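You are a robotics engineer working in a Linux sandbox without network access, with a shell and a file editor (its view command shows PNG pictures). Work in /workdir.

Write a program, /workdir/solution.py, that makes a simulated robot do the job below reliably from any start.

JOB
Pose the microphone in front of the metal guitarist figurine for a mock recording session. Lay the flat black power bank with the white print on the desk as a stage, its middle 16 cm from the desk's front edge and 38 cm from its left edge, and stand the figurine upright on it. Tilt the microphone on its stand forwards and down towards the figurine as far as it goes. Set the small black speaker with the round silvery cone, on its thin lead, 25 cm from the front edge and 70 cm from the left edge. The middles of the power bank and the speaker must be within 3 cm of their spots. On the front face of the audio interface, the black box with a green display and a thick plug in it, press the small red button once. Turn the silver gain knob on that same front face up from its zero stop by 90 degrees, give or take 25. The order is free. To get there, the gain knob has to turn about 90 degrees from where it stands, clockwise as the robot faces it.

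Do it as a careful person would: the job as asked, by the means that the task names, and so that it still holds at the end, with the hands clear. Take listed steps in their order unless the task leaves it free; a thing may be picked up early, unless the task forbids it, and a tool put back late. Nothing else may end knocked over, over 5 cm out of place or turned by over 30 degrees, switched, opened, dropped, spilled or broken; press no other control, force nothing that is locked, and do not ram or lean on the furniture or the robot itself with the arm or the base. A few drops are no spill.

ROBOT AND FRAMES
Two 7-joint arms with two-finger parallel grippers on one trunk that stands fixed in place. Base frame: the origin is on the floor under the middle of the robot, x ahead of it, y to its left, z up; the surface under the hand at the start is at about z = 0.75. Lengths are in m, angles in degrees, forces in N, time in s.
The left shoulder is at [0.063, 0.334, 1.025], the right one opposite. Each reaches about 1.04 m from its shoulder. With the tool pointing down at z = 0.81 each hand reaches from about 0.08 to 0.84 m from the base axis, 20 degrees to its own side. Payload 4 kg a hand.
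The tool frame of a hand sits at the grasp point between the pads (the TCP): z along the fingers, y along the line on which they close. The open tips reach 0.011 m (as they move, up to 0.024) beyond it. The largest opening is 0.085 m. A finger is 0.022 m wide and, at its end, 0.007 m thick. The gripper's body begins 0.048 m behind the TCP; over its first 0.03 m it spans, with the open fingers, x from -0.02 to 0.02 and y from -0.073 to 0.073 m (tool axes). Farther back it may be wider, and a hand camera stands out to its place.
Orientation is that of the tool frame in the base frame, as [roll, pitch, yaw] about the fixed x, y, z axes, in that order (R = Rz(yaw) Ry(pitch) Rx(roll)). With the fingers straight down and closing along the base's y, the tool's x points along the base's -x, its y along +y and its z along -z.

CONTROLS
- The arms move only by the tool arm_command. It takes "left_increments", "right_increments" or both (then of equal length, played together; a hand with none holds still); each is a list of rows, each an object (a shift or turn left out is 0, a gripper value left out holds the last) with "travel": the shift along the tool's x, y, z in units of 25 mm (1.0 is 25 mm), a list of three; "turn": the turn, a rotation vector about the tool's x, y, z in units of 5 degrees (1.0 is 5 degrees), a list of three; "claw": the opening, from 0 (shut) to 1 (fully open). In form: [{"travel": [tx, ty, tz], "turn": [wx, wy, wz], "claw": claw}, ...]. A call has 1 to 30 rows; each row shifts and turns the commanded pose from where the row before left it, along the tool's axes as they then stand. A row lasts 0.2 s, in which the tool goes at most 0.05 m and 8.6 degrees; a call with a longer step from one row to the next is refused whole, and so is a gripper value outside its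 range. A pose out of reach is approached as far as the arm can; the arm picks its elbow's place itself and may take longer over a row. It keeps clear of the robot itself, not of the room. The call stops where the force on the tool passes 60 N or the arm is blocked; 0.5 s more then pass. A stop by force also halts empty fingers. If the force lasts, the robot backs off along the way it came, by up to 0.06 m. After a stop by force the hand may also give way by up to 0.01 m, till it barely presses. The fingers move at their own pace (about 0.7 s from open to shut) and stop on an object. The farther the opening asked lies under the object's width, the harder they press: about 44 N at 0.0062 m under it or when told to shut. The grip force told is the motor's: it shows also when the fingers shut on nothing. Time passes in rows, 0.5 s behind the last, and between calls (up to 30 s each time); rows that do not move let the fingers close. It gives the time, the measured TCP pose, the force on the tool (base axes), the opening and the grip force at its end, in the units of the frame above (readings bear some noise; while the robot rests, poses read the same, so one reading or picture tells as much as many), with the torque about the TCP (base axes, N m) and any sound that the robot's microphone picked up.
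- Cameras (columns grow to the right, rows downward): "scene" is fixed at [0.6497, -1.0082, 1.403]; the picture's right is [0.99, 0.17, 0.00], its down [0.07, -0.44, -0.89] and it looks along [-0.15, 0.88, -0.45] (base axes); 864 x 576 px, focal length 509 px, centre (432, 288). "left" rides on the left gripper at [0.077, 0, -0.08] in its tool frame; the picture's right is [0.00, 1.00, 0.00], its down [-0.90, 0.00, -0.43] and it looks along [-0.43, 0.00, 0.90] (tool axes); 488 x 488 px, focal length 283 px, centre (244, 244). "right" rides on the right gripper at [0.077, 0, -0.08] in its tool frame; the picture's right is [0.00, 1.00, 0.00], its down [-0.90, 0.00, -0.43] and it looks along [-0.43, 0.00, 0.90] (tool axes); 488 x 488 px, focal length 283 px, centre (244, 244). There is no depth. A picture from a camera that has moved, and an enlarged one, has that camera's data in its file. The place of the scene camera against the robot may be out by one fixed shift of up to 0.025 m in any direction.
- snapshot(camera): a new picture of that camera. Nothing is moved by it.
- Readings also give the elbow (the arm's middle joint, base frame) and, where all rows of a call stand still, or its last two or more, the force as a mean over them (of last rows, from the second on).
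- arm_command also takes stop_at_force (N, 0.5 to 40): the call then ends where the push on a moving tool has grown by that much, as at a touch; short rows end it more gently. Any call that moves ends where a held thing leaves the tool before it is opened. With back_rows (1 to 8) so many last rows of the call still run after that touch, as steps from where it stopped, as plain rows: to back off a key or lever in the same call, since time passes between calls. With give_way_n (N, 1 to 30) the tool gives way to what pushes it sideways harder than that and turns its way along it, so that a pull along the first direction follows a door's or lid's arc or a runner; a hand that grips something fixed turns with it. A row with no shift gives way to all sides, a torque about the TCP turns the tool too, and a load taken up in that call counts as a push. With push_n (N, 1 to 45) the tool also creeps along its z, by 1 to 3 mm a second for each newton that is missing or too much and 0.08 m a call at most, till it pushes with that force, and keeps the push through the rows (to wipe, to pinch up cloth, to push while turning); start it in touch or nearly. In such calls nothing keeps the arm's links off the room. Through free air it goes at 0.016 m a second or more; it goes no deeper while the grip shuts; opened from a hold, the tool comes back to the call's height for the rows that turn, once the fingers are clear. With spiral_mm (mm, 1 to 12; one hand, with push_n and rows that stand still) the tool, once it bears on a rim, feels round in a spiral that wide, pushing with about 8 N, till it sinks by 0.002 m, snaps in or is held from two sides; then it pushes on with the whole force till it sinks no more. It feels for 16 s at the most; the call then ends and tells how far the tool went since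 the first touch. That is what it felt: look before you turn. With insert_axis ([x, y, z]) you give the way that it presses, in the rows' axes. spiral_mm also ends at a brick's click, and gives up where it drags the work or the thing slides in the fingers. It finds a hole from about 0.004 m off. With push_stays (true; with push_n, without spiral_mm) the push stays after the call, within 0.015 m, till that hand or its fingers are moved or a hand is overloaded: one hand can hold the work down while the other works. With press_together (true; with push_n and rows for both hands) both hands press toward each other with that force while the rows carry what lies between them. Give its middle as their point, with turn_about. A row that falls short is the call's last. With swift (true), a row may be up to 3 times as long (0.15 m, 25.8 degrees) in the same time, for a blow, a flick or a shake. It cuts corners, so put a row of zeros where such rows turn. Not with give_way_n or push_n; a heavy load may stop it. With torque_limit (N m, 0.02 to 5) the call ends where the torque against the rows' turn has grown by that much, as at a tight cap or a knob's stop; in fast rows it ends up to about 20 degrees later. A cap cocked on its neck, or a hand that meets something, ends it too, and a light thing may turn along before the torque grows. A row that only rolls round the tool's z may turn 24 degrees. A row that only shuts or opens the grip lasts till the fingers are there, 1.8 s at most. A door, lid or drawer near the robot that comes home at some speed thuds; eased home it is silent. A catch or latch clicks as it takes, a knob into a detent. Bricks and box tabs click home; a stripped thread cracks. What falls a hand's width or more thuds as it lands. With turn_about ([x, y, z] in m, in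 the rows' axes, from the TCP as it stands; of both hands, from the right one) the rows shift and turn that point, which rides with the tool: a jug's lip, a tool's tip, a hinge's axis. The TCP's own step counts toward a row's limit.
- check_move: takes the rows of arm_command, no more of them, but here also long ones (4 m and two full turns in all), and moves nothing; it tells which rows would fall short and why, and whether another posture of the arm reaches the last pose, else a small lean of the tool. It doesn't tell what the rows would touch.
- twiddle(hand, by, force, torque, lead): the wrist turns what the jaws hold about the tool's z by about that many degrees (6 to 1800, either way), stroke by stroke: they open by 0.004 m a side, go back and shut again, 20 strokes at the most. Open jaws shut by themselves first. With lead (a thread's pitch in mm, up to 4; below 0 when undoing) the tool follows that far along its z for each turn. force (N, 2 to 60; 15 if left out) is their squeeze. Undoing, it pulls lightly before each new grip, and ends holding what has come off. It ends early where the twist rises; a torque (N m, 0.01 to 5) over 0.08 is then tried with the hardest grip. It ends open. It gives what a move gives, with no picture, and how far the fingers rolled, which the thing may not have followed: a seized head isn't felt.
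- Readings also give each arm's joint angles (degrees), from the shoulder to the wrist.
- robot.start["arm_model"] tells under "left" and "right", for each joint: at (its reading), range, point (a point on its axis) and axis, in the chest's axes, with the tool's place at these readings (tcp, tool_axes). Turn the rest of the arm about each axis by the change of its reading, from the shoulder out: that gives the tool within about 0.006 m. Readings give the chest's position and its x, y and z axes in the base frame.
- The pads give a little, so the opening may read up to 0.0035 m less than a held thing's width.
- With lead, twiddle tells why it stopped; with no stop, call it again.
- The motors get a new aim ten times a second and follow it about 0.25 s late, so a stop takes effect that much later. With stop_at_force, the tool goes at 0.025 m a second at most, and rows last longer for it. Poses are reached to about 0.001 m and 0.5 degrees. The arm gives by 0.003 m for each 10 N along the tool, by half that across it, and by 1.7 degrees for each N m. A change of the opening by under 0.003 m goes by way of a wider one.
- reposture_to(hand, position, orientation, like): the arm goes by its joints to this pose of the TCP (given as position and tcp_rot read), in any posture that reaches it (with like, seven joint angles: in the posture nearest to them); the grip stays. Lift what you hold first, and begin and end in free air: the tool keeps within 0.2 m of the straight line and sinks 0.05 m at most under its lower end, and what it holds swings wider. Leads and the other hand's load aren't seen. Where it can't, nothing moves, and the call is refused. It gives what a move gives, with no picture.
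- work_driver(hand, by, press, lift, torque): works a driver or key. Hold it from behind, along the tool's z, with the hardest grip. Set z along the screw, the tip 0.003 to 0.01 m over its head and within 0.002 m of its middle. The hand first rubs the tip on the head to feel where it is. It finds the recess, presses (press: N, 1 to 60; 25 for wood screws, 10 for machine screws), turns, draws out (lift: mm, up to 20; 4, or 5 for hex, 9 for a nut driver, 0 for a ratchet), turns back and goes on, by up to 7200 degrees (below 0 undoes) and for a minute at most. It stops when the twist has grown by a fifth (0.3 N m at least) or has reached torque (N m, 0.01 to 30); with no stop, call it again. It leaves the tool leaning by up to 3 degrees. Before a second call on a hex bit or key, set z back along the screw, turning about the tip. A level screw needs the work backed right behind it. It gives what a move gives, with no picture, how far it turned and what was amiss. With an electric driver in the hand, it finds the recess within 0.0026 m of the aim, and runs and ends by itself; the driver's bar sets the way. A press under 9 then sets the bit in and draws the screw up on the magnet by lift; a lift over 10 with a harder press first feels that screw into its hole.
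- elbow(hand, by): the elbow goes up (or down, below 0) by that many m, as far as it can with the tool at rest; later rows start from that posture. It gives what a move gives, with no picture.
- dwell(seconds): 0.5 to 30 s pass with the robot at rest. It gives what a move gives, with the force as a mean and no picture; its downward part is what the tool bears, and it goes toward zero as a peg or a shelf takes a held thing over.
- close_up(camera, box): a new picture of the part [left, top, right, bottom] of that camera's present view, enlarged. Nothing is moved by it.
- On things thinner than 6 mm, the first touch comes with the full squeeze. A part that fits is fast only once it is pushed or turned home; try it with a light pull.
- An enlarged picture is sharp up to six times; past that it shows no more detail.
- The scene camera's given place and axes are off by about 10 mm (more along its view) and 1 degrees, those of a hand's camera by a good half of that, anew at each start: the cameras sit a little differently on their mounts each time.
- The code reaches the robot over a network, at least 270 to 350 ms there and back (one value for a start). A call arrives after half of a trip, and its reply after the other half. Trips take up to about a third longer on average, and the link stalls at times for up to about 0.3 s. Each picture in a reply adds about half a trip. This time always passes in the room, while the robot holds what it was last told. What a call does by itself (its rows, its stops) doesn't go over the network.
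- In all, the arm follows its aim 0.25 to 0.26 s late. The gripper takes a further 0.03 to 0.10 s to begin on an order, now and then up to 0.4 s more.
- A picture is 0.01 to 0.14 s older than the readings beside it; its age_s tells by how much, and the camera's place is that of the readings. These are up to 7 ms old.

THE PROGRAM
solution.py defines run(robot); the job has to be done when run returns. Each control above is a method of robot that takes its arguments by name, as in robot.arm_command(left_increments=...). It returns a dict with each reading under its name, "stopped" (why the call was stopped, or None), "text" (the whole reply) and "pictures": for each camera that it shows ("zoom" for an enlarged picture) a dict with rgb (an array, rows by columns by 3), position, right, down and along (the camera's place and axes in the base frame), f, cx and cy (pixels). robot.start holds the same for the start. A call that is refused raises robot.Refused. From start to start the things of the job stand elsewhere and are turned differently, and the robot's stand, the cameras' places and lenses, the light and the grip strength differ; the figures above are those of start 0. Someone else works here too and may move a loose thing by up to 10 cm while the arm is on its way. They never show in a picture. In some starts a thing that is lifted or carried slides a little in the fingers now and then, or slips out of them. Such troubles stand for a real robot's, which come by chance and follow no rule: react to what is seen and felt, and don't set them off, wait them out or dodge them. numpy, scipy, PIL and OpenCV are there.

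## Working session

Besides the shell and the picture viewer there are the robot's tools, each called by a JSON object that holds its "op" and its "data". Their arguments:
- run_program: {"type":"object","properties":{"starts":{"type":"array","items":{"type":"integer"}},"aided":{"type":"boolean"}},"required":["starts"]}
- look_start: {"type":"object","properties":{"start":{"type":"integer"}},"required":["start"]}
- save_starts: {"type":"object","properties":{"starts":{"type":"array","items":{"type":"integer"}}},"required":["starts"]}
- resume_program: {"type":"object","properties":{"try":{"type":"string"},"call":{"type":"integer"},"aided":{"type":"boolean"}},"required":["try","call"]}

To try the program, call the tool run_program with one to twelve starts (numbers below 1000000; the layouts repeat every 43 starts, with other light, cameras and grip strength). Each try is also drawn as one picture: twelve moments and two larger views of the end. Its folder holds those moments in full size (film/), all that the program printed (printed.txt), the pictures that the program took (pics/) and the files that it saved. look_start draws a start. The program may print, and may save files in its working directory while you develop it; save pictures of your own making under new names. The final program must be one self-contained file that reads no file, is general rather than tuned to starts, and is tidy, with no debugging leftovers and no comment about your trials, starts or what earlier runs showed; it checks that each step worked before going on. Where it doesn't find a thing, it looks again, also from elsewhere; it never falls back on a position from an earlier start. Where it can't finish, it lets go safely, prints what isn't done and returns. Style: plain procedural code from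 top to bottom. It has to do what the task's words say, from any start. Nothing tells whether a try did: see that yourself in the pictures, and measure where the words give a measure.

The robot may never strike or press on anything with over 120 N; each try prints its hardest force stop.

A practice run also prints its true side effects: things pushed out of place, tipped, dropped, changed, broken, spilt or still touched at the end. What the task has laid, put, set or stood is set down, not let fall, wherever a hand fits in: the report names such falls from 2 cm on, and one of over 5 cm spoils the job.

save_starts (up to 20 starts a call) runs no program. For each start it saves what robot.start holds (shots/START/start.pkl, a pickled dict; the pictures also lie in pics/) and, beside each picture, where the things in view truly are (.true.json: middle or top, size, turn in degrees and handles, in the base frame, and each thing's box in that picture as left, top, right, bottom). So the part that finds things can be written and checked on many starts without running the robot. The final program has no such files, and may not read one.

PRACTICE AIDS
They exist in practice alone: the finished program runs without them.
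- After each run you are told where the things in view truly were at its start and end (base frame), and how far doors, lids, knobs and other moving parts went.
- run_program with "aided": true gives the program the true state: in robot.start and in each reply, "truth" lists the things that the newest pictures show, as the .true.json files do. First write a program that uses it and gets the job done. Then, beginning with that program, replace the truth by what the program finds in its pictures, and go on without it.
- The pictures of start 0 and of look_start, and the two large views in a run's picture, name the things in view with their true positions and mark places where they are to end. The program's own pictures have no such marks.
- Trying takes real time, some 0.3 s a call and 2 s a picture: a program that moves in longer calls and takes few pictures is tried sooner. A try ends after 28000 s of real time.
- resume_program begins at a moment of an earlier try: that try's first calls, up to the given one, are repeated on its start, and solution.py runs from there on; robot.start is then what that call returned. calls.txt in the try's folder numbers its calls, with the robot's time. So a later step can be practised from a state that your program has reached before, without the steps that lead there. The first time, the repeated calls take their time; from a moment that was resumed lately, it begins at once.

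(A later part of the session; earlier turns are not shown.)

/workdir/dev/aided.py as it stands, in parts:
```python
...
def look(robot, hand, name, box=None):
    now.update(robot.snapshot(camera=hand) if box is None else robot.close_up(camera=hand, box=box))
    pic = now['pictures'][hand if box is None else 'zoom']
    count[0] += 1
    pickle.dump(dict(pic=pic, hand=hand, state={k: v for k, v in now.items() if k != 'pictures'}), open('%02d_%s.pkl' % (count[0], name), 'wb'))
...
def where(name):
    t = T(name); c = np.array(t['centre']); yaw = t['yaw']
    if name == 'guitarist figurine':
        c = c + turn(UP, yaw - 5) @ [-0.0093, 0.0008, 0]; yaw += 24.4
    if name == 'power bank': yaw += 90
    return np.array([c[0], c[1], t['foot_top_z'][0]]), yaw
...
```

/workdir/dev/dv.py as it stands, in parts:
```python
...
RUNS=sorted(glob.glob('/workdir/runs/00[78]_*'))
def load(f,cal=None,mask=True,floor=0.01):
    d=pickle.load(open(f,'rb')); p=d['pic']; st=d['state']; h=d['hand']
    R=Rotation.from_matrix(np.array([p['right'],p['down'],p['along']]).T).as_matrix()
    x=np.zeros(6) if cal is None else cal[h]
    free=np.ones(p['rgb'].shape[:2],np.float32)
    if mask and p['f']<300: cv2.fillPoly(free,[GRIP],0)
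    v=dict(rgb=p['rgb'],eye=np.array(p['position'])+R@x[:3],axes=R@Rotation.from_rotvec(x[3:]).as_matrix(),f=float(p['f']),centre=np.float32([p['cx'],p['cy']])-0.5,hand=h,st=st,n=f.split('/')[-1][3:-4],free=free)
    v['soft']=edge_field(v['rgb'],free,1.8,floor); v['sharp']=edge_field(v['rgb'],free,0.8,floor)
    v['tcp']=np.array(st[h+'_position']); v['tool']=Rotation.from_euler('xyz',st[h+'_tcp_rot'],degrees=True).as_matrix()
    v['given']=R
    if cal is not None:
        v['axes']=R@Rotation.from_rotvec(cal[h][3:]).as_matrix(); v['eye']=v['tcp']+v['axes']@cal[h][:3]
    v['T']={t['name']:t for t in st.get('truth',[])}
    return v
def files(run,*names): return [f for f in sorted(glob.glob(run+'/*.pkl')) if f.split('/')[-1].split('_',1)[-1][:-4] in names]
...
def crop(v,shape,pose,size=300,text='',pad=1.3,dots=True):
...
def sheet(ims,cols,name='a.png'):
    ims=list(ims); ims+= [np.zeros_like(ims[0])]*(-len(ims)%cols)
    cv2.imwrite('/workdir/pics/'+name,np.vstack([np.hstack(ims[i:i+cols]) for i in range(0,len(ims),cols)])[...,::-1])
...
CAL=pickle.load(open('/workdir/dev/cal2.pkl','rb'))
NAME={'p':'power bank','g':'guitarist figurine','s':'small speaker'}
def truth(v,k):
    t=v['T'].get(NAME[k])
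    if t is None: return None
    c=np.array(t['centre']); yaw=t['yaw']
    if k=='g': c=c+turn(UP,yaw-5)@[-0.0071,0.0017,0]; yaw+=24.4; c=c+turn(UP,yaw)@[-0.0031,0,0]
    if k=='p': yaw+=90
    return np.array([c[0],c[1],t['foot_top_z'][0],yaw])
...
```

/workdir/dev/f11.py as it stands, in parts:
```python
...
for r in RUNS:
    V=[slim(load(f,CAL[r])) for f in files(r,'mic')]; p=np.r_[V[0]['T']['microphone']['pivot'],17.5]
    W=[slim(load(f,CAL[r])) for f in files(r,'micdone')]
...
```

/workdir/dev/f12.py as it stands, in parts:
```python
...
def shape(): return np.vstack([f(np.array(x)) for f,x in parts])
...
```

```bash
cd /workdir; sh() { sed -E 's/p\[.*mi -20.0//; s/s\[[^]]*\] [-0-9.]+ [0-9]+//; s/; the commanded pose now lies.*got//; s/the force on the tool changed by as much as was asked/force/' | cut -c1-230; }; grep -n "claw 0.024" -A22 runs/008_start11/printed.txt | sh; for r in runs/008_start*; do grep "right hand): the force" $r/printed.txt | tail -1 | sh; done
```

```text
46:122.2 claw 0.024 0.0241 0.0 [-0.3, -0.1, 0.3]  ph -0.0 ga 0.0  
47-123.6 r [ 0.7758 -0.1158  0.7935] [-2.7 -2.7  0.8] F [0.1, -0.3, 0.0] w 0.0241 q [ 42  60  38  91  47 -19 -77]  ph -0.0 ga 0.0   
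48-125.3 r [ 0.8019 -0.112   0.7839] [-2.1 -4.  -0.8] F [-0.1, 0.3, 0.4] w 0.0241 q [ 40  63  35  84  50 -12 -77]  ph -0.0 ga 0.0   
49-127.3 r [ 0.8191 -0.1085  0.7848] [ 0.3 -2.9  0.1] F [0.1, 0.5, -0.7] w 0.0241 q [ 37  63  30  80  54  -7 -78]  ph -0.0 ga 0.0   
50-128.7 claw 0.012 0.0147 8.4 [-0.6, 2.4, 0.0]  ph -0.0 ga -0.0  
51-130.7 r [ 0.8196 -0.1134  0.7834] [-0.1 -2.4 -0.3] F [-0.8, 2.2, 0.5] w 0.0147 q [ 19  62  17  82  57 -31 -86]  ph -0.0 ga 27.8   
52-132.0 claw 0.022 0.0215 0.0 [0.3, -0.6, 0.1]  ph -0.0 ga 27.7  
53-134.1 r [ 0.8201 -0.1076  0.7842] [ 1.3 -2.  -0.5] F [0.8, -0.5, 0.2] w 0.0215 q [ 36  63  29  79  56  -7 -79]  ph -0.0 ga 27.7   
54-135.5 claw 0.012 0.0149 7.9 [0.8, -1.5, -0.2]  ph -0.0 ga 28.5  
55-137.8 r [ 0.82   -0.1121  0.7836] [ 0.3 -1.1 -0.1] F [0.8, 0.9, 0.1] w 0.0149 q [ 19  62  17  82  58 -30 -87]  ph -0.0 ga 59.8   
56-139.1 claw 0.022 0.0215 0.0 [0.4, -0.2, -0.3]  ph -0.0 ga 59.7  
57-141.2 r [ 0.8193 -0.1086  0.7861] [ 0.5 -3.   1.4] F [0.3, -0.4, 0.3] w 0.0215 q [ 36  63  29  80  53  -7 -76]  ph -0.0 ga 59.7   
58-142.4 claw 0.012 0.0148 9.1 [1.0, 0.1, 0.2]  ph -0.0 ga 59.3  
59-144.5 r [ 0.8197 -0.114   0.7852] [-0.  -3.   1.5] F [-0.1, -2.3, 1.9] w 0.0148 q [ 19  62  17  82  57 -31 -86]  ph -0.0 ga 89.0   
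60-145.8 claw 0.022 0.0219 0.0 [-0.5, 0.2, -0.9]  ph -0.0 ga 89.0  
61-147.9 r [ 0.8184 -0.1083  0.7852] [-0.4 -2.7  0.5] F [0.6, 0.2, 0.3] w 0.0219 q [ 36  63  28  80  53  -6 -76]  ph -0.0 ga 89.0   
62-149.8 r [ 0.7789 -0.1175  0.7928] [ 0.4 -4.4  0.1] F [0.2, 0.1, 0.3] w 0.0219 q [ 41  61  37  91  46 -19 -76]  ph -0.0 ga 89.0   
63-152.3 claw 0 0.0 17.3 [0.4, -0.2, 0.9]  ph -0.0 ga 89.0  
64-154.2 r [ 0.8159 -0.1318  0.7818] [-0.2 -2.5 -0.9] F [0.0, -0.6, -0.1] w 0.0 q [ 34  63  31  83  52 -16 -77]  ph -0.0 ga 89.0   
65-158.5 r [ 0.8249 -0.131   0.7842] [-3.1 -3.6  1.5] F [-3.1, -0.7, -0.3] w 0.0 q [ 32  62  29  81  55 -13 -78]  ph 0.002 ga 89.0  stopped in row 17 (right hand): force ['heard: click, click']
66-160.4 r [ 0.7821 -0.1333  0.7925] [ 0.6 -0.2 -0.2] F [-1.6, -1.2, -1.0] w 0.0 q [ 38  60  35  91  46 -19 -74]  ph -0.0 ga 89.0   
67-163.4 r [ 0.645  -0.1362  1.0241] [ 1.4 -1.2  0.1] F [-0.7, -1.5, 0.7] w 0.0 q [ 13  25 -18  91  38  38 -52]  ph -0.0 ga 89.0   
68-165.3 claw 0.085 0.0849 0.1 [0.4, -0.5, 0.2]  ph -0.0 ga 89.0  
161.4 r [ 0.8744 -0.1793  0.7848] [-3.6 -1.9  2.1] F [-2.7, 0.2, 0.1] w 0.0 q [ 12  63   3  71  15  -1 -18]  ph 0.0018 ga 89.8  stopped in row 16 (right hand): force ['heard: click']
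195.6 r [ 0.8732 -0.1283  0.785 ] [-4.8 -0.9  2.3] F [-1.5, -0.6, 0.4] w 0.0 q [ 19  64   7  68  16   2 -26]  ph 0.0017 ga 88.1  stopped in row 15 (right hand): force ['heard: click']
158.5 r [ 0.8249 -0.131   0.7842] [-3.1 -3.6  1.5] F [-3.1, -0.7, -0.3] w 0.0 q [ 32  62  29  81  55 -13 -78]  ph 0.002 ga 89.0  stopped in row 17 (right hand): force ['heard: click, click']
156.4 r [ 0.8738 -0.1296  0.7844] [-4.2 -2.2  1.7] F [-2.7, -0.5, 0.2] w 0.0 q [ 18  64   7  68  31   1 -40]  ph 0.0019 ga 87.1  stopped in row 15 (right hand): force ['heard: click']
162.1 r [ 0.9226 -0.1775  0.7848] [-5.4 -0.1  2.1] F [-2.2, -0.2, 0.2] w 0.0002 q [  8  69  -6  56  27   9 -23]  ph 0.0017 ga 88.1  stopped in row 14 (right hand): force ['heard: click']
160.4 r [ 0.8727 -0.1776  0.7838] [-5.3 -0.2  1.1] F [-3.0, -0.6, -0.1] w 0.0001 q [ 12  63   3  71  19  -1 -22]  ph 0.0016 ga 89.4  stopped in row 14 (right hand): force ['heard: click']
157.0 r [ 0.8727 -0.1294  0.7856] [-5.3 -2.   2.9] F [-2.6, -0.5, 0.8] w 0.0 q [ 19  64   7  68  35   1 -44]  ph 0.0018 ga 88.2  stopped in row 14 (right hand): force ['heard: click']
164.2 r [ 0.8724 -0.1288  0.7825] [-5.6 -1.4 -0.2] F [-1.6, -0.8, 0.0] w 0.0002 q [ 19  64   7  68  24   1 -34]  ph 0.002 ga 88.8  stopped in row 14 (right hand): force ['heard: click']
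188.6 r [ 0.8736 -0.1293  0.7836] [-4.4 -1.9  0.9] F [-2.4, -1.0, -0.1] w 0.0 q [ 19  64   7  68  24   2 -33]  ph 0.0017 ga 87.3  stopped in row 15 (right hand): force ['heard: click']
184.0 r [ 0.8231 -0.0787  0.7847] [-4.9 -1.3  2. ] F [-1.1, 0.0, -0.1] w 0.0 q [ 30  62  17  77  15  -3 -35]  ph 0.0016 ga 88.6  stopped in row 14 (right hand): force ['heard: click']
169.7 r [ 0.8736 -0.0773  0.7873] [-4.4  0.1  4.6] F [-2.0, -1.2, 0.4] w 0.0001 q [ 25  66  11  63  14   5 -29]  ph 0.0014 ga 90.8  stopped in row 12 (right hand): force ['heard: click']
161.2 r [ 0.9232 -0.0777  0.7843] [-4.8 -1.3  1.6] F [-3.1, -1.0, 0.7] w 0.0 q [ 21  73   8  47   8  15 -20]  ph 0.0019 ga 86.4  stopped in row 14 (right hand): force ['heard: click']
```

```bash
cd /workdir/dev; cat > sol.py <<'E'
"""Sets the desk up for a mock recording session.

Things are found by fitting their outlines to the edges in the hand cameras' pictures.
A pose is [x, y, z, yaw] in the base frame, in metres and degrees; outlines are given in millimetres.
"""
import itertools

import cv2
import numpy as np
from scipy.optimize import least_squares
from scipy.spatial.transform import Rotation

X, Y, UP = np.eye(3)
DESK_Z = 0.75
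STAGE_SPOT = (0.16, 0.38)       # from the desk's front edge, from its left edge
SPEAKER_SPOT = (0.25, 0.70)
GAIN_TURN = 90

OPEN = 0.085
CLEAR_Z = 1.0                   # from here up, the fingers pass over the figurine
SHOULDER = {'left': np.array([0.063, 0.334]), 'right': np.array([0.063, -0.334])}
CAMERA = np.array([0.077, 0, -0.08])
FINGER_EDGE = np.array([0.0095, 0, 0.023])      # the tip's edge that leads when the tool leans forwards
GRIPPER_IN_PICTURE = np.array([[0, 355], [100, 280], [170, 280], [170, 370], [135, 420], [353, 420], [318, 370],
                               [318, 280], [388, 280], [488, 355], [488, 488], [0, 488]])
LOOKOUT_Z = 1.12
LOOKOUTS = {'left': [(0.44, 0.08, 0), (0.48, 0.32, 0)],         # x, y, lean; a hand waits at its last one
            'right': [(0.44, -0.12, 0), (0.56, -0.40, 15)]}

reading = {}    # the robot's newest reply
aim = {}        # hand: commanded position and orientation
mount = {}      # hand: its camera's place from the TCP (camera axes) and the correction of its axes
places = {}     # name: pose, as last seen
progress = {}   # what a repeated step has to know of its earlier attempts


class Trouble(Exception):
    """A step did not work out."""


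# ---------------------------------------------------------------- geometry

def turn(axis, degrees):
    return Rotation.from_rotvec(np.multiply.outer(degrees, axis), degrees=True).as_matrix()


def wrap(degrees, period=360):
    return (degrees + period / 2) % period - period / 2


def apart(a, b):
    return np.linalg.norm(a[..., :2] - b[..., :2], axis=-1)


def world(pose, millimetres):
    """Points on a thing, in the base frame."""
    return pose[:3] + np.asarray(millimetres) / 1000 @ turn(UP, pose[3]).T


def on_desk(from_front, from_left, height=0.0):
    return world(places['desk'], np.array([from_front, -from_left, height]) * 1000)


def tool(heading=0, lean=0, roll=0):
    """Fingers down, then swung towards the heading by lean; at roll 0 the camera is on the far side."""
    return turn(UP, heading) @ turn(Y, -lean) @ turn(UP, roll) @ np.diag([1, -1, -1])


# ---------------------------------------------------------------- outlines
# A row holds a point, the way the edge runs there, and the radius by which the edge stands off the point.

def line(start, end, count, radius=0.0):
    way = np.subtract(end, start)
    points = start + np.outer((np.arange(count) + 0.5) / count, way)
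    return np.c_[points, np.tile(way, (count, 1)), np.full(count, radius)] / 1000


def rod(start, end, count, radius):
    return np.vstack([line(start, end, count, radius), line(end, start, count, radius)])


def ring(centre, axis, count, radius):
    spokes = radius * turn(axis, np.arange(count) * 360 / count) @ Y
    return np.c_[centre + spokes, np.cross(axis, spokes), np.zeros(count)] / 1000


def ball(centre, count, radius):
    slopes = np.degrees(np.arcsin(np.linspace(-0.98, 0.98, count)))
    ways = radius * turn(UP, np.arange(count) * 137.5) @ turn(Y, slopes) @ X
    return np.c_[np.tile(centre, (count, 1)), ways, np.full(count, radius)] / 1000


def rectangle(centre, length, width, count, radius=0.0):
    x, y = length / 2 - radius, width / 2 - radius
    corners = np.add(centre, [(x, y, 0), (-x, y, 0), (-x, -y, 0), (x, -y, 0)])
    return np.vstack([line(corners[i - 1], corners[i], count, radius) for i in range(4)])


def open_finger(side):
    pad, seam, back = side * 42.5, side * 43.7, side * 49.1
    return np.vstack([line((11, seam, -25), (11, seam, 7), 8), line((11, back, -25), (11, back, 7), 8),
                      line((-11, pad, -25), (-11, pad, 7), 8), line((-7, pad, 11), (7, pad, 11), 8),
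                      line((11, seam, -26.2), (11, back, -26.2), 4), line((9.7, pad, 10), (9.7, back, 10), 4)])


def microphone_head(tilt):
    """The middle of the head, with the line from the swivel to it tilted forwards from the upright."""
    return 308 * UP + turn(Y, -tilt) @ (123 * UP)


HEAD_RADIUS = 23.8
KNOB = np.array([-6, 0, 24.5])          # on the interface: x into its front face, y to the left
BUTTON = np.array([-5, -21.7, 24.5])
OUTLINES = {
    'fingers': [open_finger(1), open_finger(-1)],
    'power bank': np.split(rectangle((0, 0, 9), 99.5, 66, 12, 10), 4),
    'speaker': [np.vstack([rectangle((0, 0, 15), 29, 30.5, 6), rectangle((0, 0, 1), 29, 30.5, 6)]),
                ring((0, -1.9, 15.8), UP, 36, 9)],
    'figurine': [rectangle((-2.8, 0, 2), 66.3, 46, 10), ring((0, 0, 170.5), UP, 32, 13.8),
                 np.vstack([rod((55, -12.8, 137.5), (0, -12.5, 86.6), 10, 2.5),
                            ball((45.4, -5.6, 120), 8, 5), ball((11.4, 1.6, 84.5), 8, 7.6)])],
    'interface': [np.vstack([line((3.7, -48, 47), (3.7, 55, 47), 10), line((1.1, -48, 44.2), (1.1, 55, 44.2), 10),
                             line((111.6, -48, 46), (111.6, 55, 46), 8), line((1, -48, 4.6), (1, 25, 4.6), 6)]),
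                  np.vstack([line((5, -49.6, 40), (100, -49.6, 40), 10, 8), line((100, 57.1, 36.8), (5, 57.1, 36.8), 10, 9),
                             line((-1, -56.8, 12), (-1, -56.8, 36), 5), line((-1, 63.2, 12), (-1, 63.2, 36), 5)]),
                  np.vstack([ring((49, 23.9, 58), UP, 16, 11.5), ring((-12.1, 0, 24.9), X, 12, 7.6),
                             rod((-2, 0, 24.5), (-11, 0, 24.5), 4, 7.4), ring((-4.1, -21.6, 24.6), X, 8, 3.8)])],
    'microphone': [ball(microphone_head(20), 50, HEAD_RADIUS),
                   np.vstack([rod((0, 0, 168), (0, 0, 248), 15, 6.1), rod((0, 0, 50), (0, 0, 148), 10, 13)])],
}
# The TCP's height over a thing's foot, its width, the opening to pass round it, the height to look from,
# and the radius and height of its foot.
GRASPS = {'power bank': dict(height=0.021, width=0.066, opening=OPEN, view=0.25, radius=0.06, top=0.02),
          'figurine': dict(height=0.166, width=0.0275, opening=0.07, view=0.215, radius=0.043),
          'speaker': dict(height=0.027, width=0.031, opening=0.052, view=0.14, radius=0.024, top=0.016)}


# ---------------------------------------------------------------- pictures

def measured(hand):
    rotation = Rotation.from_euler('xyz', reading[hand + '_tcp_rot'], degrees=True)
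    return np.array(reading[hand + '_position']), rotation.as_matrix()


def edge_field(rgb, free, blur):
    """Each pixel's edge direction as a doubled angle, whatever the contrast, and whether the pixel counts."""
    image = cv2.GaussianBlur(np.sqrt(rgb.astype(np.float32) / 255 + 0.03), (0, 0), blur)
    gy, gx = np.gradient(image, axis=(0, 1))
    xx, yy, xy = (gx * gx).sum(2), (gy * gy).sum(2), (gx * gy).sum(2)
    power = xx + yy + 1e-9
    norm = np.sqrt(power * (cv2.dilate(power, np.ones((3, 3))) + (0.02 / blur) ** 2))
    return np.dstack([(xx - yy) / norm, 2 * xy / norm, np.ones_like(xx)]) * free[..., None]


def with_edges(view, free):
    return dict(view, free=free, soft=edge_field(view['rgb'], free, 1.8), sharp=edge_field(view['rgb'], free, 0.8))


def make_view(hand, picture, enlarged=False):
    free = np.ones(picture['rgb'].shape[:2], np.uint8)
    if not enlarged:
        cv2.fillPoly(free, [GRIPPER_IN_PICTURE], 0)
    axes = Rotation.from_matrix(np.c_[picture['right'], picture['down'], picture['along']]).as_matrix()
    tcp, orientation = measured(hand)
    return with_edges(dict(hand=hand, rgb=picture['rgb'], tcp=tcp, tool=orientation, given_axes=axes,
                           f=float(picture['f']), centre=np.float32([picture['cx'], picture['cy']]) - 0.5), free)


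def mounted(view):
    """The view with its camera's calibrated place and axes."""
    offset, correction = mount[view['hand']]
    axes = view['given_axes'] @ correction
    return dict(view, axes=axes, eye=view['tcp'] + axes @ offset)


def snap(robot, hand):
    reading.update(robot.snapshot(camera=hand))
    aim[hand] = measured(hand)
    return make_view(hand, reading['pictures'][hand])


def look(robot, hand):
    return mounted(snap(robot, hand))


def enlarge(robot, view, point, half):
    u, v = np.clip(pixels(view, point), half, len(view['rgb']) - half).astype(int).tolist()
    reading.update(robot.close_up(camera=view['hand'], box=[u - half, v - half, u + half, v + half]))
    return mounted(make_view(view['hand'], reading['pictures']['zoom'], enlarged=True))


def pixels(view, points):
    local = (points - view['eye']) @ view['axes']
    return local[..., :2] / np.maximum(local[..., 2:], 1e-3) * view['f'] + view['centre']


def colours(view, points):
    """The colours at a list of points; NaN where they are not in the picture."""
    image = np.where(view['free'][..., None], np.float32(view['rgb']), np.nan)
    at = np.float32(pixels(view, points))[None]
    return cv2.remap(image, at, None, cv2.INTER_LINEAR, borderValue=[np.nan] * 3)[0]


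# ---------------------------------------------------------------- fitting outlines

def agreement(views, outline, poses, field='sharp'):
    """For each pose, how well the outline lies on the pictures' edges: 1 at best, about 0 by chance."""
    poses, outline = np.atleast_2d(poses), np.float32(outline)
    spins = np.float32(turn(UP, poses[:, 3]))
    total = seen = 0
    for view in views:
        into = np.float32(view['axes'].T) @ spins
        origins = np.float32((poses[:, :3] - view['eye']) @ view['axes'])
        x, y, z = (into @ outline[:, :3].T + origins[..., None]).swapaxes(0, 1)
        u, v, w = (into @ outline[:, 3:6].T).swapaxes(0, 1)
        a, b, c = y * w - z * v, z * u - x * w, x * v - y * u       # square to the edge and to the line of sight
        across = a * a + b * b + 1e-18
        out = outline[:, 6] / np.sqrt(across + c * c)
        scale = view['f'] / np.maximum(z + out * c, 1e-3)
        edges = cv2.remap(view[field], (x + out * a) * scale + view['centre'][0],
                          (y + out * b) * scale + view['centre'][1], cv2.INTER_LINEAR)
        total = total + ((edges[..., 0] * (a * a - b * b) + edges[..., 1] * 2 * a * b) / across).mean(1)
        seen = seen + edges[..., 2].mean(1)
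    return total / np.maximum(seen, 0.8)


def refine(views, outline, pose, spread):
    random = np.random.default_rng(0)
    for i, field in enumerate(['soft'] * 4 + ['sharp'] * 5):
        poses = np.vstack([pose, pose + random.normal(size=(200, 4)) * spread * 0.68 ** i])
        pose = poses[agreement(views, outline, poses, field).argmax()]
    return pose


def candidates(views, outline, middle, reach, step, count):
    """The best fitting poses on a grid that reaches so far to each side of a middle pose."""
    ticks = [np.arange(-(r // s), r // s + 1) * s if r else [0] for r, s in zip(reach, step)]
    poses = middle + np.stack(np.meshgrid(*ticks), -1).reshape(-1, 4)
    sparse = outline[::max(1, len(outline) // 30)]
    scores = np.concatenate([agreement(views, sparse, poses[i:i + 2000], 'soft') for i in range(0, len(poses), 2000)])
    found = []
    while len(found) < count and scores.max() > -1:
        best = poses[scores.argmax()]
        found.append(refine(views, outline, best, 0.6 * np.array(step)))
        scores[(abs(poses - best) <= 2.5 * np.array(step)).all(1)] = -1
    return found


def brightness(view, pose, outline):
    return np.median(colours(view, world(pose, outline[:, :3] * 1000)).mean(1))


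def looks_right(view, name, pose):
    """Whether the colours suit the thing."""
    if name == 'power bank':
        top, around = rectangle((0, 0, 20), 84, 54, 8), rectangle((0, 0, 0), 140, 106, 8)
        return brightness(view, pose, top) < 0.7 * brightness(view, pose, around)
    if name == 'speaker':
        cone, case = ring((0, -1.9, 16), UP, 8, 4), ring((0, -1.9, 16), UP, 16, 12)
        return brightness(view, pose, cone) > 1.8 * brightness(view, pose, case)
    if name == 'interface':
        red, green, _ = colours(view, world(pose, line((0, -12, 37), (0, 7, 37), 20)[:, :3] * 1000)).mean(0)
        return green > 1.15 * red
    return True


def find(views, name, middle, reach, step, count=8):
    """The thing's pose, or None. Each part of its outline has to show."""
    best, least = None, 0.15
    for pose in candidates(views, np.vstack(OUTLINES[name]), middle, reach, step, count):
        parts = [agreement(views, part, pose)[0] for part in OUTLINES[name]]
        if min(parts) > 0.12 and np.mean(parts) > least and any(looks_right(view, name, pose) for view in views):
            best, least = pose, np.mean(parts)
    return best
E
cat > dv2.py <<'E'
import pickle,glob,sys,time
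sys.path.insert(0,'/workdir/dev')
import sol
from sol import *
from dv import crop,sheet,files,RUNS,CAL,truth,fitshape
np.set_printoptions(suppress=True,linewidth=220,precision=3)
KEY={'p':'power bank','g':'figurine','s':'speaker'}
def load(f,cal=None):
    d=pickle.load(open(f,'rb')); reading.update(d['state'])
    v=make_view(d['hand'],d['pic'],d['pic']['f']>320)
    v['T']={t['name']:t for t in d['state'].get('truth',[])}; v['n']=f.split('/')[-1][:-4]
    if cal:
        for h in cal: mount[h]=(cal[h][:3],Rotation.from_rotvec(cal[h][3:]).as_matrix())
    return mounted(v)
def parts(V,name,p): return np.array([agreement(V,q,p)[0] for q in OUTLINES[name]])
E
cat > g1.py <<'E'
from dv2 import *
# single close views: true fit and the best false fit nearby
res={}
for r in RUNS:
    for k,names,step,yr in (('p',('phigh','phover','gheld'),[.004,.004,0,6],12),('g',('ghigh','ghover','gat','gdone'),[.002,.002,0,6],18),('s',('shigh','shover'),[.002,.002,0,15],180)):
        for f in files(r,*names):
            v=load(f,CAL[r]); T=truth(v,k); n=KEY[k]; tag=k+':'+v['n'][3:]
            if T is None or (k=='p' and apart(T,v['tcp'])>0.05): continue
            p=find([v],n,T+[.003,-.002,0,3],[.013,.013,0,yr],step,4)
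            if p is None: print('miss',f[13:],k,parts([v],n,refine([v],np.vstack(OUTLINES[n]),T,[.001,.001,0,1])),looks_right(v,n,T)); continue
            e=(p-T)*[1e3,1e3,1e3,1]; e[3]=wrap(e[3]); P=parts([v],n,p)
            res.setdefault(tag,[]).append([np.hypot(*e[:2]),abs(e[3]),-P.min(),-P.mean()])
            for d in ([.04,0],[0,.04],[-.04,0],[0,-.04]):
                q=find([v],n,T+np.r_[d,0,0],[.013,.013,0,yr],step,2)
                if q is not None: print('false',f[13:],k,d,parts([v],n,q))
for k in res: print(k,len(res[k]),np.max(res[k],0).round(2),np.mean(res[k],0).round(2))
E
time python g1.py
```

```text
false /007_start4/07_phigh.pkl p [0.04, 0] [0.273 0.578 0.565 0.666]
miss /007_start4/08_phover.pkl p [0.498 0.926 0.988 0.941] False
false /008_start0/07_phigh.pkl p [0.04, 0] [0.183 0.537 0.479 0.672]
miss /008_start0/08_phover.pkl p [0.634 0.908 0.99  0.867] False
false /008_start0/14_gat.pkl g [-0.04, 0] [0.167 0.333 0.24 ]
false /008_start0/16_gdone.pkl g [0, 0.04] [0.173 0.28  0.171]
false /008_start1/07_phigh.pkl p [0.04, 0] [0.23  0.588 0.533 0.686]
miss /008_start1/08_phover.pkl p [0.636 0.941 0.865 0.93 ] False
false /008_start1/12_phigh.pkl p [0.04, 0] [0.143 0.668 0.675 0.708]
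false /008_start1/12_phigh.pkl p [-0.04, 0] [0.156 0.834 0.282 0.809]
false /008_start1/12_phigh.pkl p [0, -0.04] [0.162 0.384 0.59  0.52 ]
miss /008_start1/13_phover.pkl p [0.725 0.932 0.957 0.927] False
false /008_start11/07_phigh.pkl p [0.04, 0] [0.271 0.757 0.598 0.717]
miss /008_start11/08_phover.pkl p [0.539 0.854 0.958 0.843] False
false /008_start11/15_gheld.pkl p [0.04, 0] [0.241 0.2   0.48  0.216]
false /008_start11/16_gdone.pkl g [0, 0.04] [0.169 0.23  0.21 ]
false /008_start15/07_phigh.pkl p [0.04, 0] [0.139 0.584 0.574 0.541]
miss /008_start15/08_phover.pkl p [0.624 0.927 0.989 0.942] False
false /008_start15/16_gdone.pkl g [0, 0.04] [0.272 0.205 0.144]
miss /008_start18/08_phover.pkl p [0.771 0.904 0.97  0.928] False
miss /008_start18/15_gheld.pkl p [-0.014  0.57   0.907  0.834] True
false /008_start18/16_gdone.pkl g [0, 0.04] [0.152 0.199 0.129]
miss /008_start2/08_phover.pkl p [0.659 0.881 0.941 0.895] False
miss /008_start2/15_gheld.pkl p [-0.169  0.516  0.951  0.912] True
false /008_start2/12_ghigh.pkl g [-0.04, 0] [0.184 0.201 0.196]
false /008_start2/13_ghover.pkl g [0, 0.04] [0.146 0.165 0.213]
false /008_start3/07_phigh.pkl p [0.04, 0] [0.176 0.707 0.558 0.717]
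miss /008_start3/08_phover.pkl p [0.551 0.931 0.937 0.92 ] False
miss /008_start3/15_gheld.pkl p [-0.1    0.5    0.767  0.8  ] True
false /008_start3/12_ghigh.pkl g [-0.04, 0] [0.145 0.222 0.131]
false /008_start3/13_ghover.pkl g [0.04, 0] [0.186 0.165 0.126]
false /008_start3/16_gdone.pkl g [0, 0.04] [0.192 0.224 0.143]
miss /008_start5/08_phover.pkl p [0.782 0.875 0.436 0.836] False
miss /008_start5/15_gheld.pkl p [0.042 0.478 0.947 0.883] True
miss /008_start6/08_phover.pkl p [0.715 0.92  0.502 0.882] False
miss /008_start6/13_phover.pkl p [0.885 0.868 0.91  0.692] False
false /008_start6/17_ghigh.pkl g [0, 0.04] [0.175 0.12  0.211]
miss /008_start7/08_phover.pkl p [0.734 0.925 0.947 0.942] False
false /008_start7/20_gheld.pkl p [0, 0.04] [0.195 0.396 0.221 0.432]
false /008_start8/07_phigh.pkl p [0.04, 0] [0.167 0.612 0.657 0.723]
miss /008_start8/08_phover.pkl p [0.732 0.919 0.955 0.942] False
false /008_start8/15_gheld.pkl p [0, -0.04] [0.168 0.378 0.244 0.533]
false /008_start8/14_gat.pkl g [0, 0.04] [0.183 0.202 0.152]
false /008_start9/07_phigh.pkl p [0.04, 0] [0.251 0.652 0.512 0.64 ]
miss /008_start9/08_phover.pkl p [0.731 0.897 0.887 0.897] False
p:phigh 15 [11.62  0.54 -0.23 -0.76] [ 4.26  0.25 -0.5  -0.81]
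p:gheld 9 [ 9.48 12.02 -0.13 -0.38] [ 2.17  1.8  -0.2  -0.6 ]
g:ghigh 15 [ 1.45  1.19 -0.22 -0.39] [ 0.6   0.58 -0.34 -0.47]
g:ghover 15 [ 1.12  1.43 -0.16 -0.41] [ 0.54  0.51 -0.31 -0.46]
g:gat 15 [ 1.09  1.32 -0.18 -0.37] [ 0.48  0.49 -0.35 -0.47]
g:gdone 15 [ 1.41  1.71 -0.2  -0.42] [ 0.72  0.74 -0.32 -0.48]
s:shigh 13 [ 1.03  2.37 -0.51 -0.69] [ 0.54  0.82 -0.56 -0.72]
s:shover 13 [ 0.86  0.87 -0.47 -0.69] [ 0.43  0.43 -0.59 -0.74]
real	0m12.255s
user	0m11.857s
sys	0m0.357s
```

```bash
cd /workdir/dev; cat > g2.py <<'E'
from dv2 import *
ims=[]
for r in RUNS[:3]:
    for f in files(r,'phigh')[:1]+files(r,'phover')[:1]+files(r,'pdone')[-1:]+files(r,'gheld')[-1:]+files(r,'final')[:1]+files(r,'startright'):
        v=load(f,CAL[r]); T=truth(v,'p'); S=np.vstack(OUTLINES['power bank'])
        p=candidates([v],S,T+[.003,-.002,0,3],[.013,.013,0,12],[.004,.004,0,6],4)
        p=max(p,key=lambda q:agreement([v],S,q))
        ims.append(crop(v,S,p,320,f"{v['n']} {((p-T)*1000)[:2].round(1)} {agreement([v],S,p)[0]:.2f} {agreement([v],S,T)[0]:.2f}"))
sheet(ims,6)
E
python g2.py
```

```text
(no output)
```

View /workdir/pics/a.png

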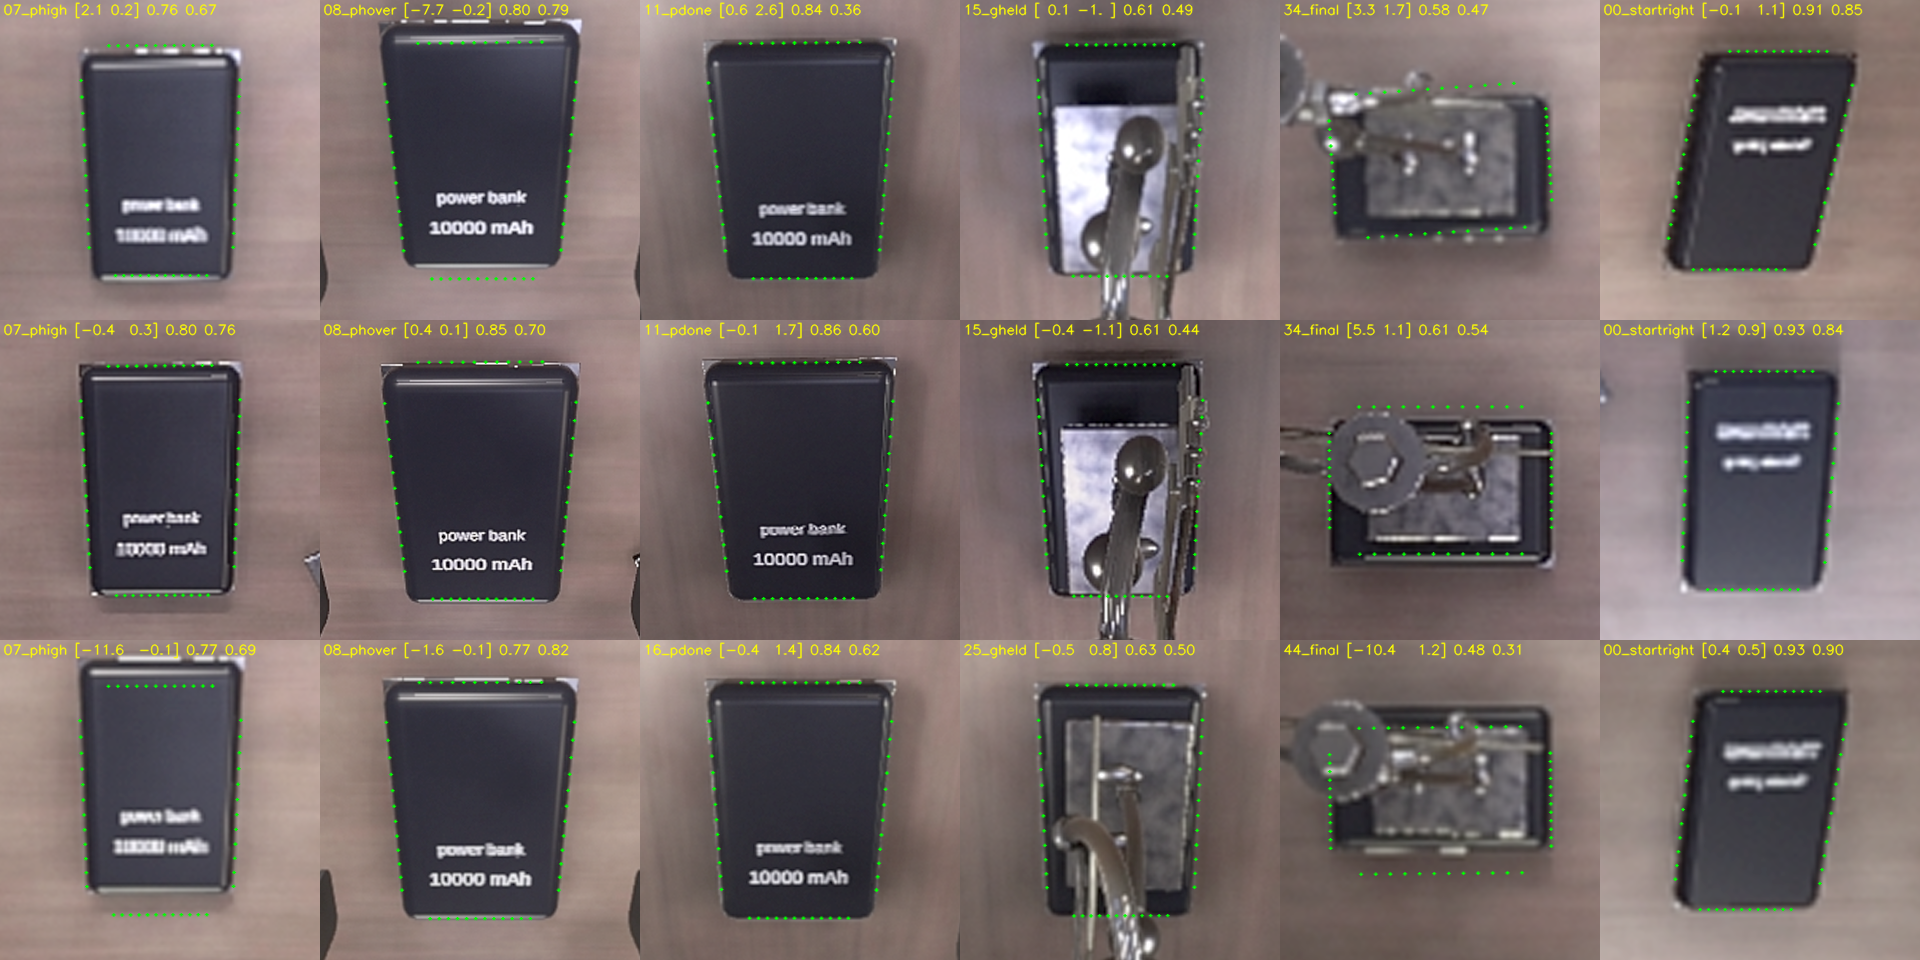

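```bash
cd /workdir/dev; python - <<'E'
s=open('sol.py').read()
s=s.replace("(0.02 / blur)","(FAINT / blur)").replace("LOOKOUT_Z = 1.12","FAINT = 0.04                    # edges of less contrast than this count less\nLOOKOUT_Z = 1.12")
s=s.replace("""    for i, field in enumerate(['soft'] * 4 + ['sharp'] * 5):
        poses = np.vstack([pose, pose + random.normal(size=(200, 4)) * spread * 0.68 ** i])
        pose = poses[agreement(views, outline, poses, field).argmax()]""","""    for shrink in 0.7 ** np.arange(8):
        poses = np.vstack([pose, pose + random.normal(size=(300, 4)) * spread * shrink])
        pose = poses[agreement(views, outline, poses).argmax()]""")
s=s.replace("""    return np.median(colours(view, world(pose, outline[:, :3] * 1000)).mean(1))""","""    greys = colours(view, world(pose, outline[:, :3] * 1000)).mean(1)
    return np.nanmedian(greys) if np.isfinite(greys).mean() > 0.5 else np.nan""")
s=s.replace("best, least = None, 0.15","best, least = None, LEAST_AGREEMENT[name]").replace("min(parts) > 0.12","min(parts) > 0.1")
s=s.replace("# The TCP's height over","LEAST_AGREEMENT = {'fingers': 0.35, 'power bank': 0.45, 'speaker': 0.3, 'figurine': 0.22, 'interface': 0.35, 'microphone': 0.3}\n# The TCP's height over")
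open('sol.py','w').write(s)
s=open('g1.py').read()
s=s.replace("res={}","res={}; sol.FAINT=float(sys.argv[1])")
open('g1.py','w').write(s)
E
for f in 0.04 0.07; do echo == $f; python g1.py $f; done
```

```text
== 0.04
false /007_start4/07_phigh.pkl p [0.04, 0] [0.14  0.552 0.565 0.637]
miss /008_start0/15_gheld.pkl p [0.192 0.556 0.829 0.702] True
false /008_start0/14_gat.pkl g [-0.04, 0] [0.153 0.299 0.217]
false /008_start1/07_phigh.pkl p [0.04, 0] [0.108 0.577 0.547 0.662]
false /008_start11/07_phigh.pkl p [0.04, 0] [0.145 0.734 0.595 0.712]
false /008_start18/07_phigh.pkl p [-0.04, 0] [0.126 0.778 0.367 0.775]
miss /008_start18/15_gheld.pkl p [-0.022  0.508  0.79   0.736] True
miss /008_start2/15_gheld.pkl p [-0.142  0.498  0.898  0.875] True
miss /008_start3/15_gheld.pkl p [-0.112  0.415  0.716  0.727] True
false /008_start5/08_phover.pkl p [0.04, 0] [0.103 0.693 0.393 0.627]
miss /008_start5/15_gheld.pkl p [0.05  0.407 0.886 0.831] True
miss /008_start7/20_gheld.pkl p [0.89  0.569 0.034 0.615] True
false /008_start9/07_phigh.pkl p [0.04, 0] [0.131 0.61  0.497 0.649]
p:phigh 15 [ 1.92  0.51 -0.2  -0.72] [ 1.12  0.25 -0.61 -0.8 ]
p:phover 15 [ 1.99  0.52 -0.34 -0.76] [ 0.72  0.15 -0.6  -0.81]
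p:gheld 7 [ 1.68  0.97 -0.11 -0.56] [ 1.27  0.49 -0.18 -0.59]
g:ghigh 15 [ 1.47  1.14 -0.23 -0.35] [ 0.61  0.5  -0.3  -0.43]
g:ghover 15 [ 1.12  1.41 -0.14 -0.36] [ 0.54  0.58 -0.27 -0.42]
g:gat 15 [ 1.07  1.42 -0.16 -0.33] [ 0.5   0.53 -0.31 -0.42]
g:gdone 15 [ 1.36  1.82 -0.21 -0.38] [ 0.71  0.89 -0.3  -0.45]
s:shigh 13 [ 1.    1.85 -0.46 -0.66] [ 0.54  0.87 -0.51 -0.69]
s:shover 13 [ 0.87  0.78 -0.42 -0.66] [ 0.45  0.4  -0.54 -0.71]
== 0.07
miss /008_start18/15_gheld.pkl p [-0.038  0.411  0.618  0.584] True
miss /008_start2/15_gheld.pkl p [-0.116  0.448  0.799  0.798] True
miss /008_start3/15_gheld.pkl p [-0.114  0.324  0.58   0.611] True
miss /008_start5/15_gheld.pkl p [0.053 0.321 0.753 0.727] True
miss /008_start7/20_gheld.pkl p [0.806 0.491 0.024 0.457] True
p:phigh 15 [ 6.21  0.52 -0.11 -0.58] [ 1.45  0.26 -0.47 -0.71]
p:phover 15 [ 1.99  0.52 -0.31 -0.63] [ 0.67  0.14 -0.49 -0.73]
p:gheld 8 [ 1.68  0.98 -0.11 -0.47] [ 1.26  0.55 -0.17 -0.5 ]
g:ghigh 15 [ 1.45  1.16 -0.19 -0.28] [ 0.61  0.52 -0.25 -0.37]
g:ghover 15 [ 1.12  1.51 -0.11 -0.29] [ 0.52  0.64 -0.22 -0.35]
g:gat 15 [ 0.99  1.4  -0.14 -0.26] [ 0.49  0.61 -0.25 -0.36]
g:gdone 15 [ 1.38  1.68 -0.19 -0.31] [ 0.71  0.84 -0.26 -0.39]
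s:shigh 13 [ 1.    1.45 -0.36 -0.61] [ 0.52  0.8  -0.43 -0.64]
s:shover 13 [ 0.89  0.78 -0.35 -0.61] [ 0.45  0.42 -0.46 -0.66]
```

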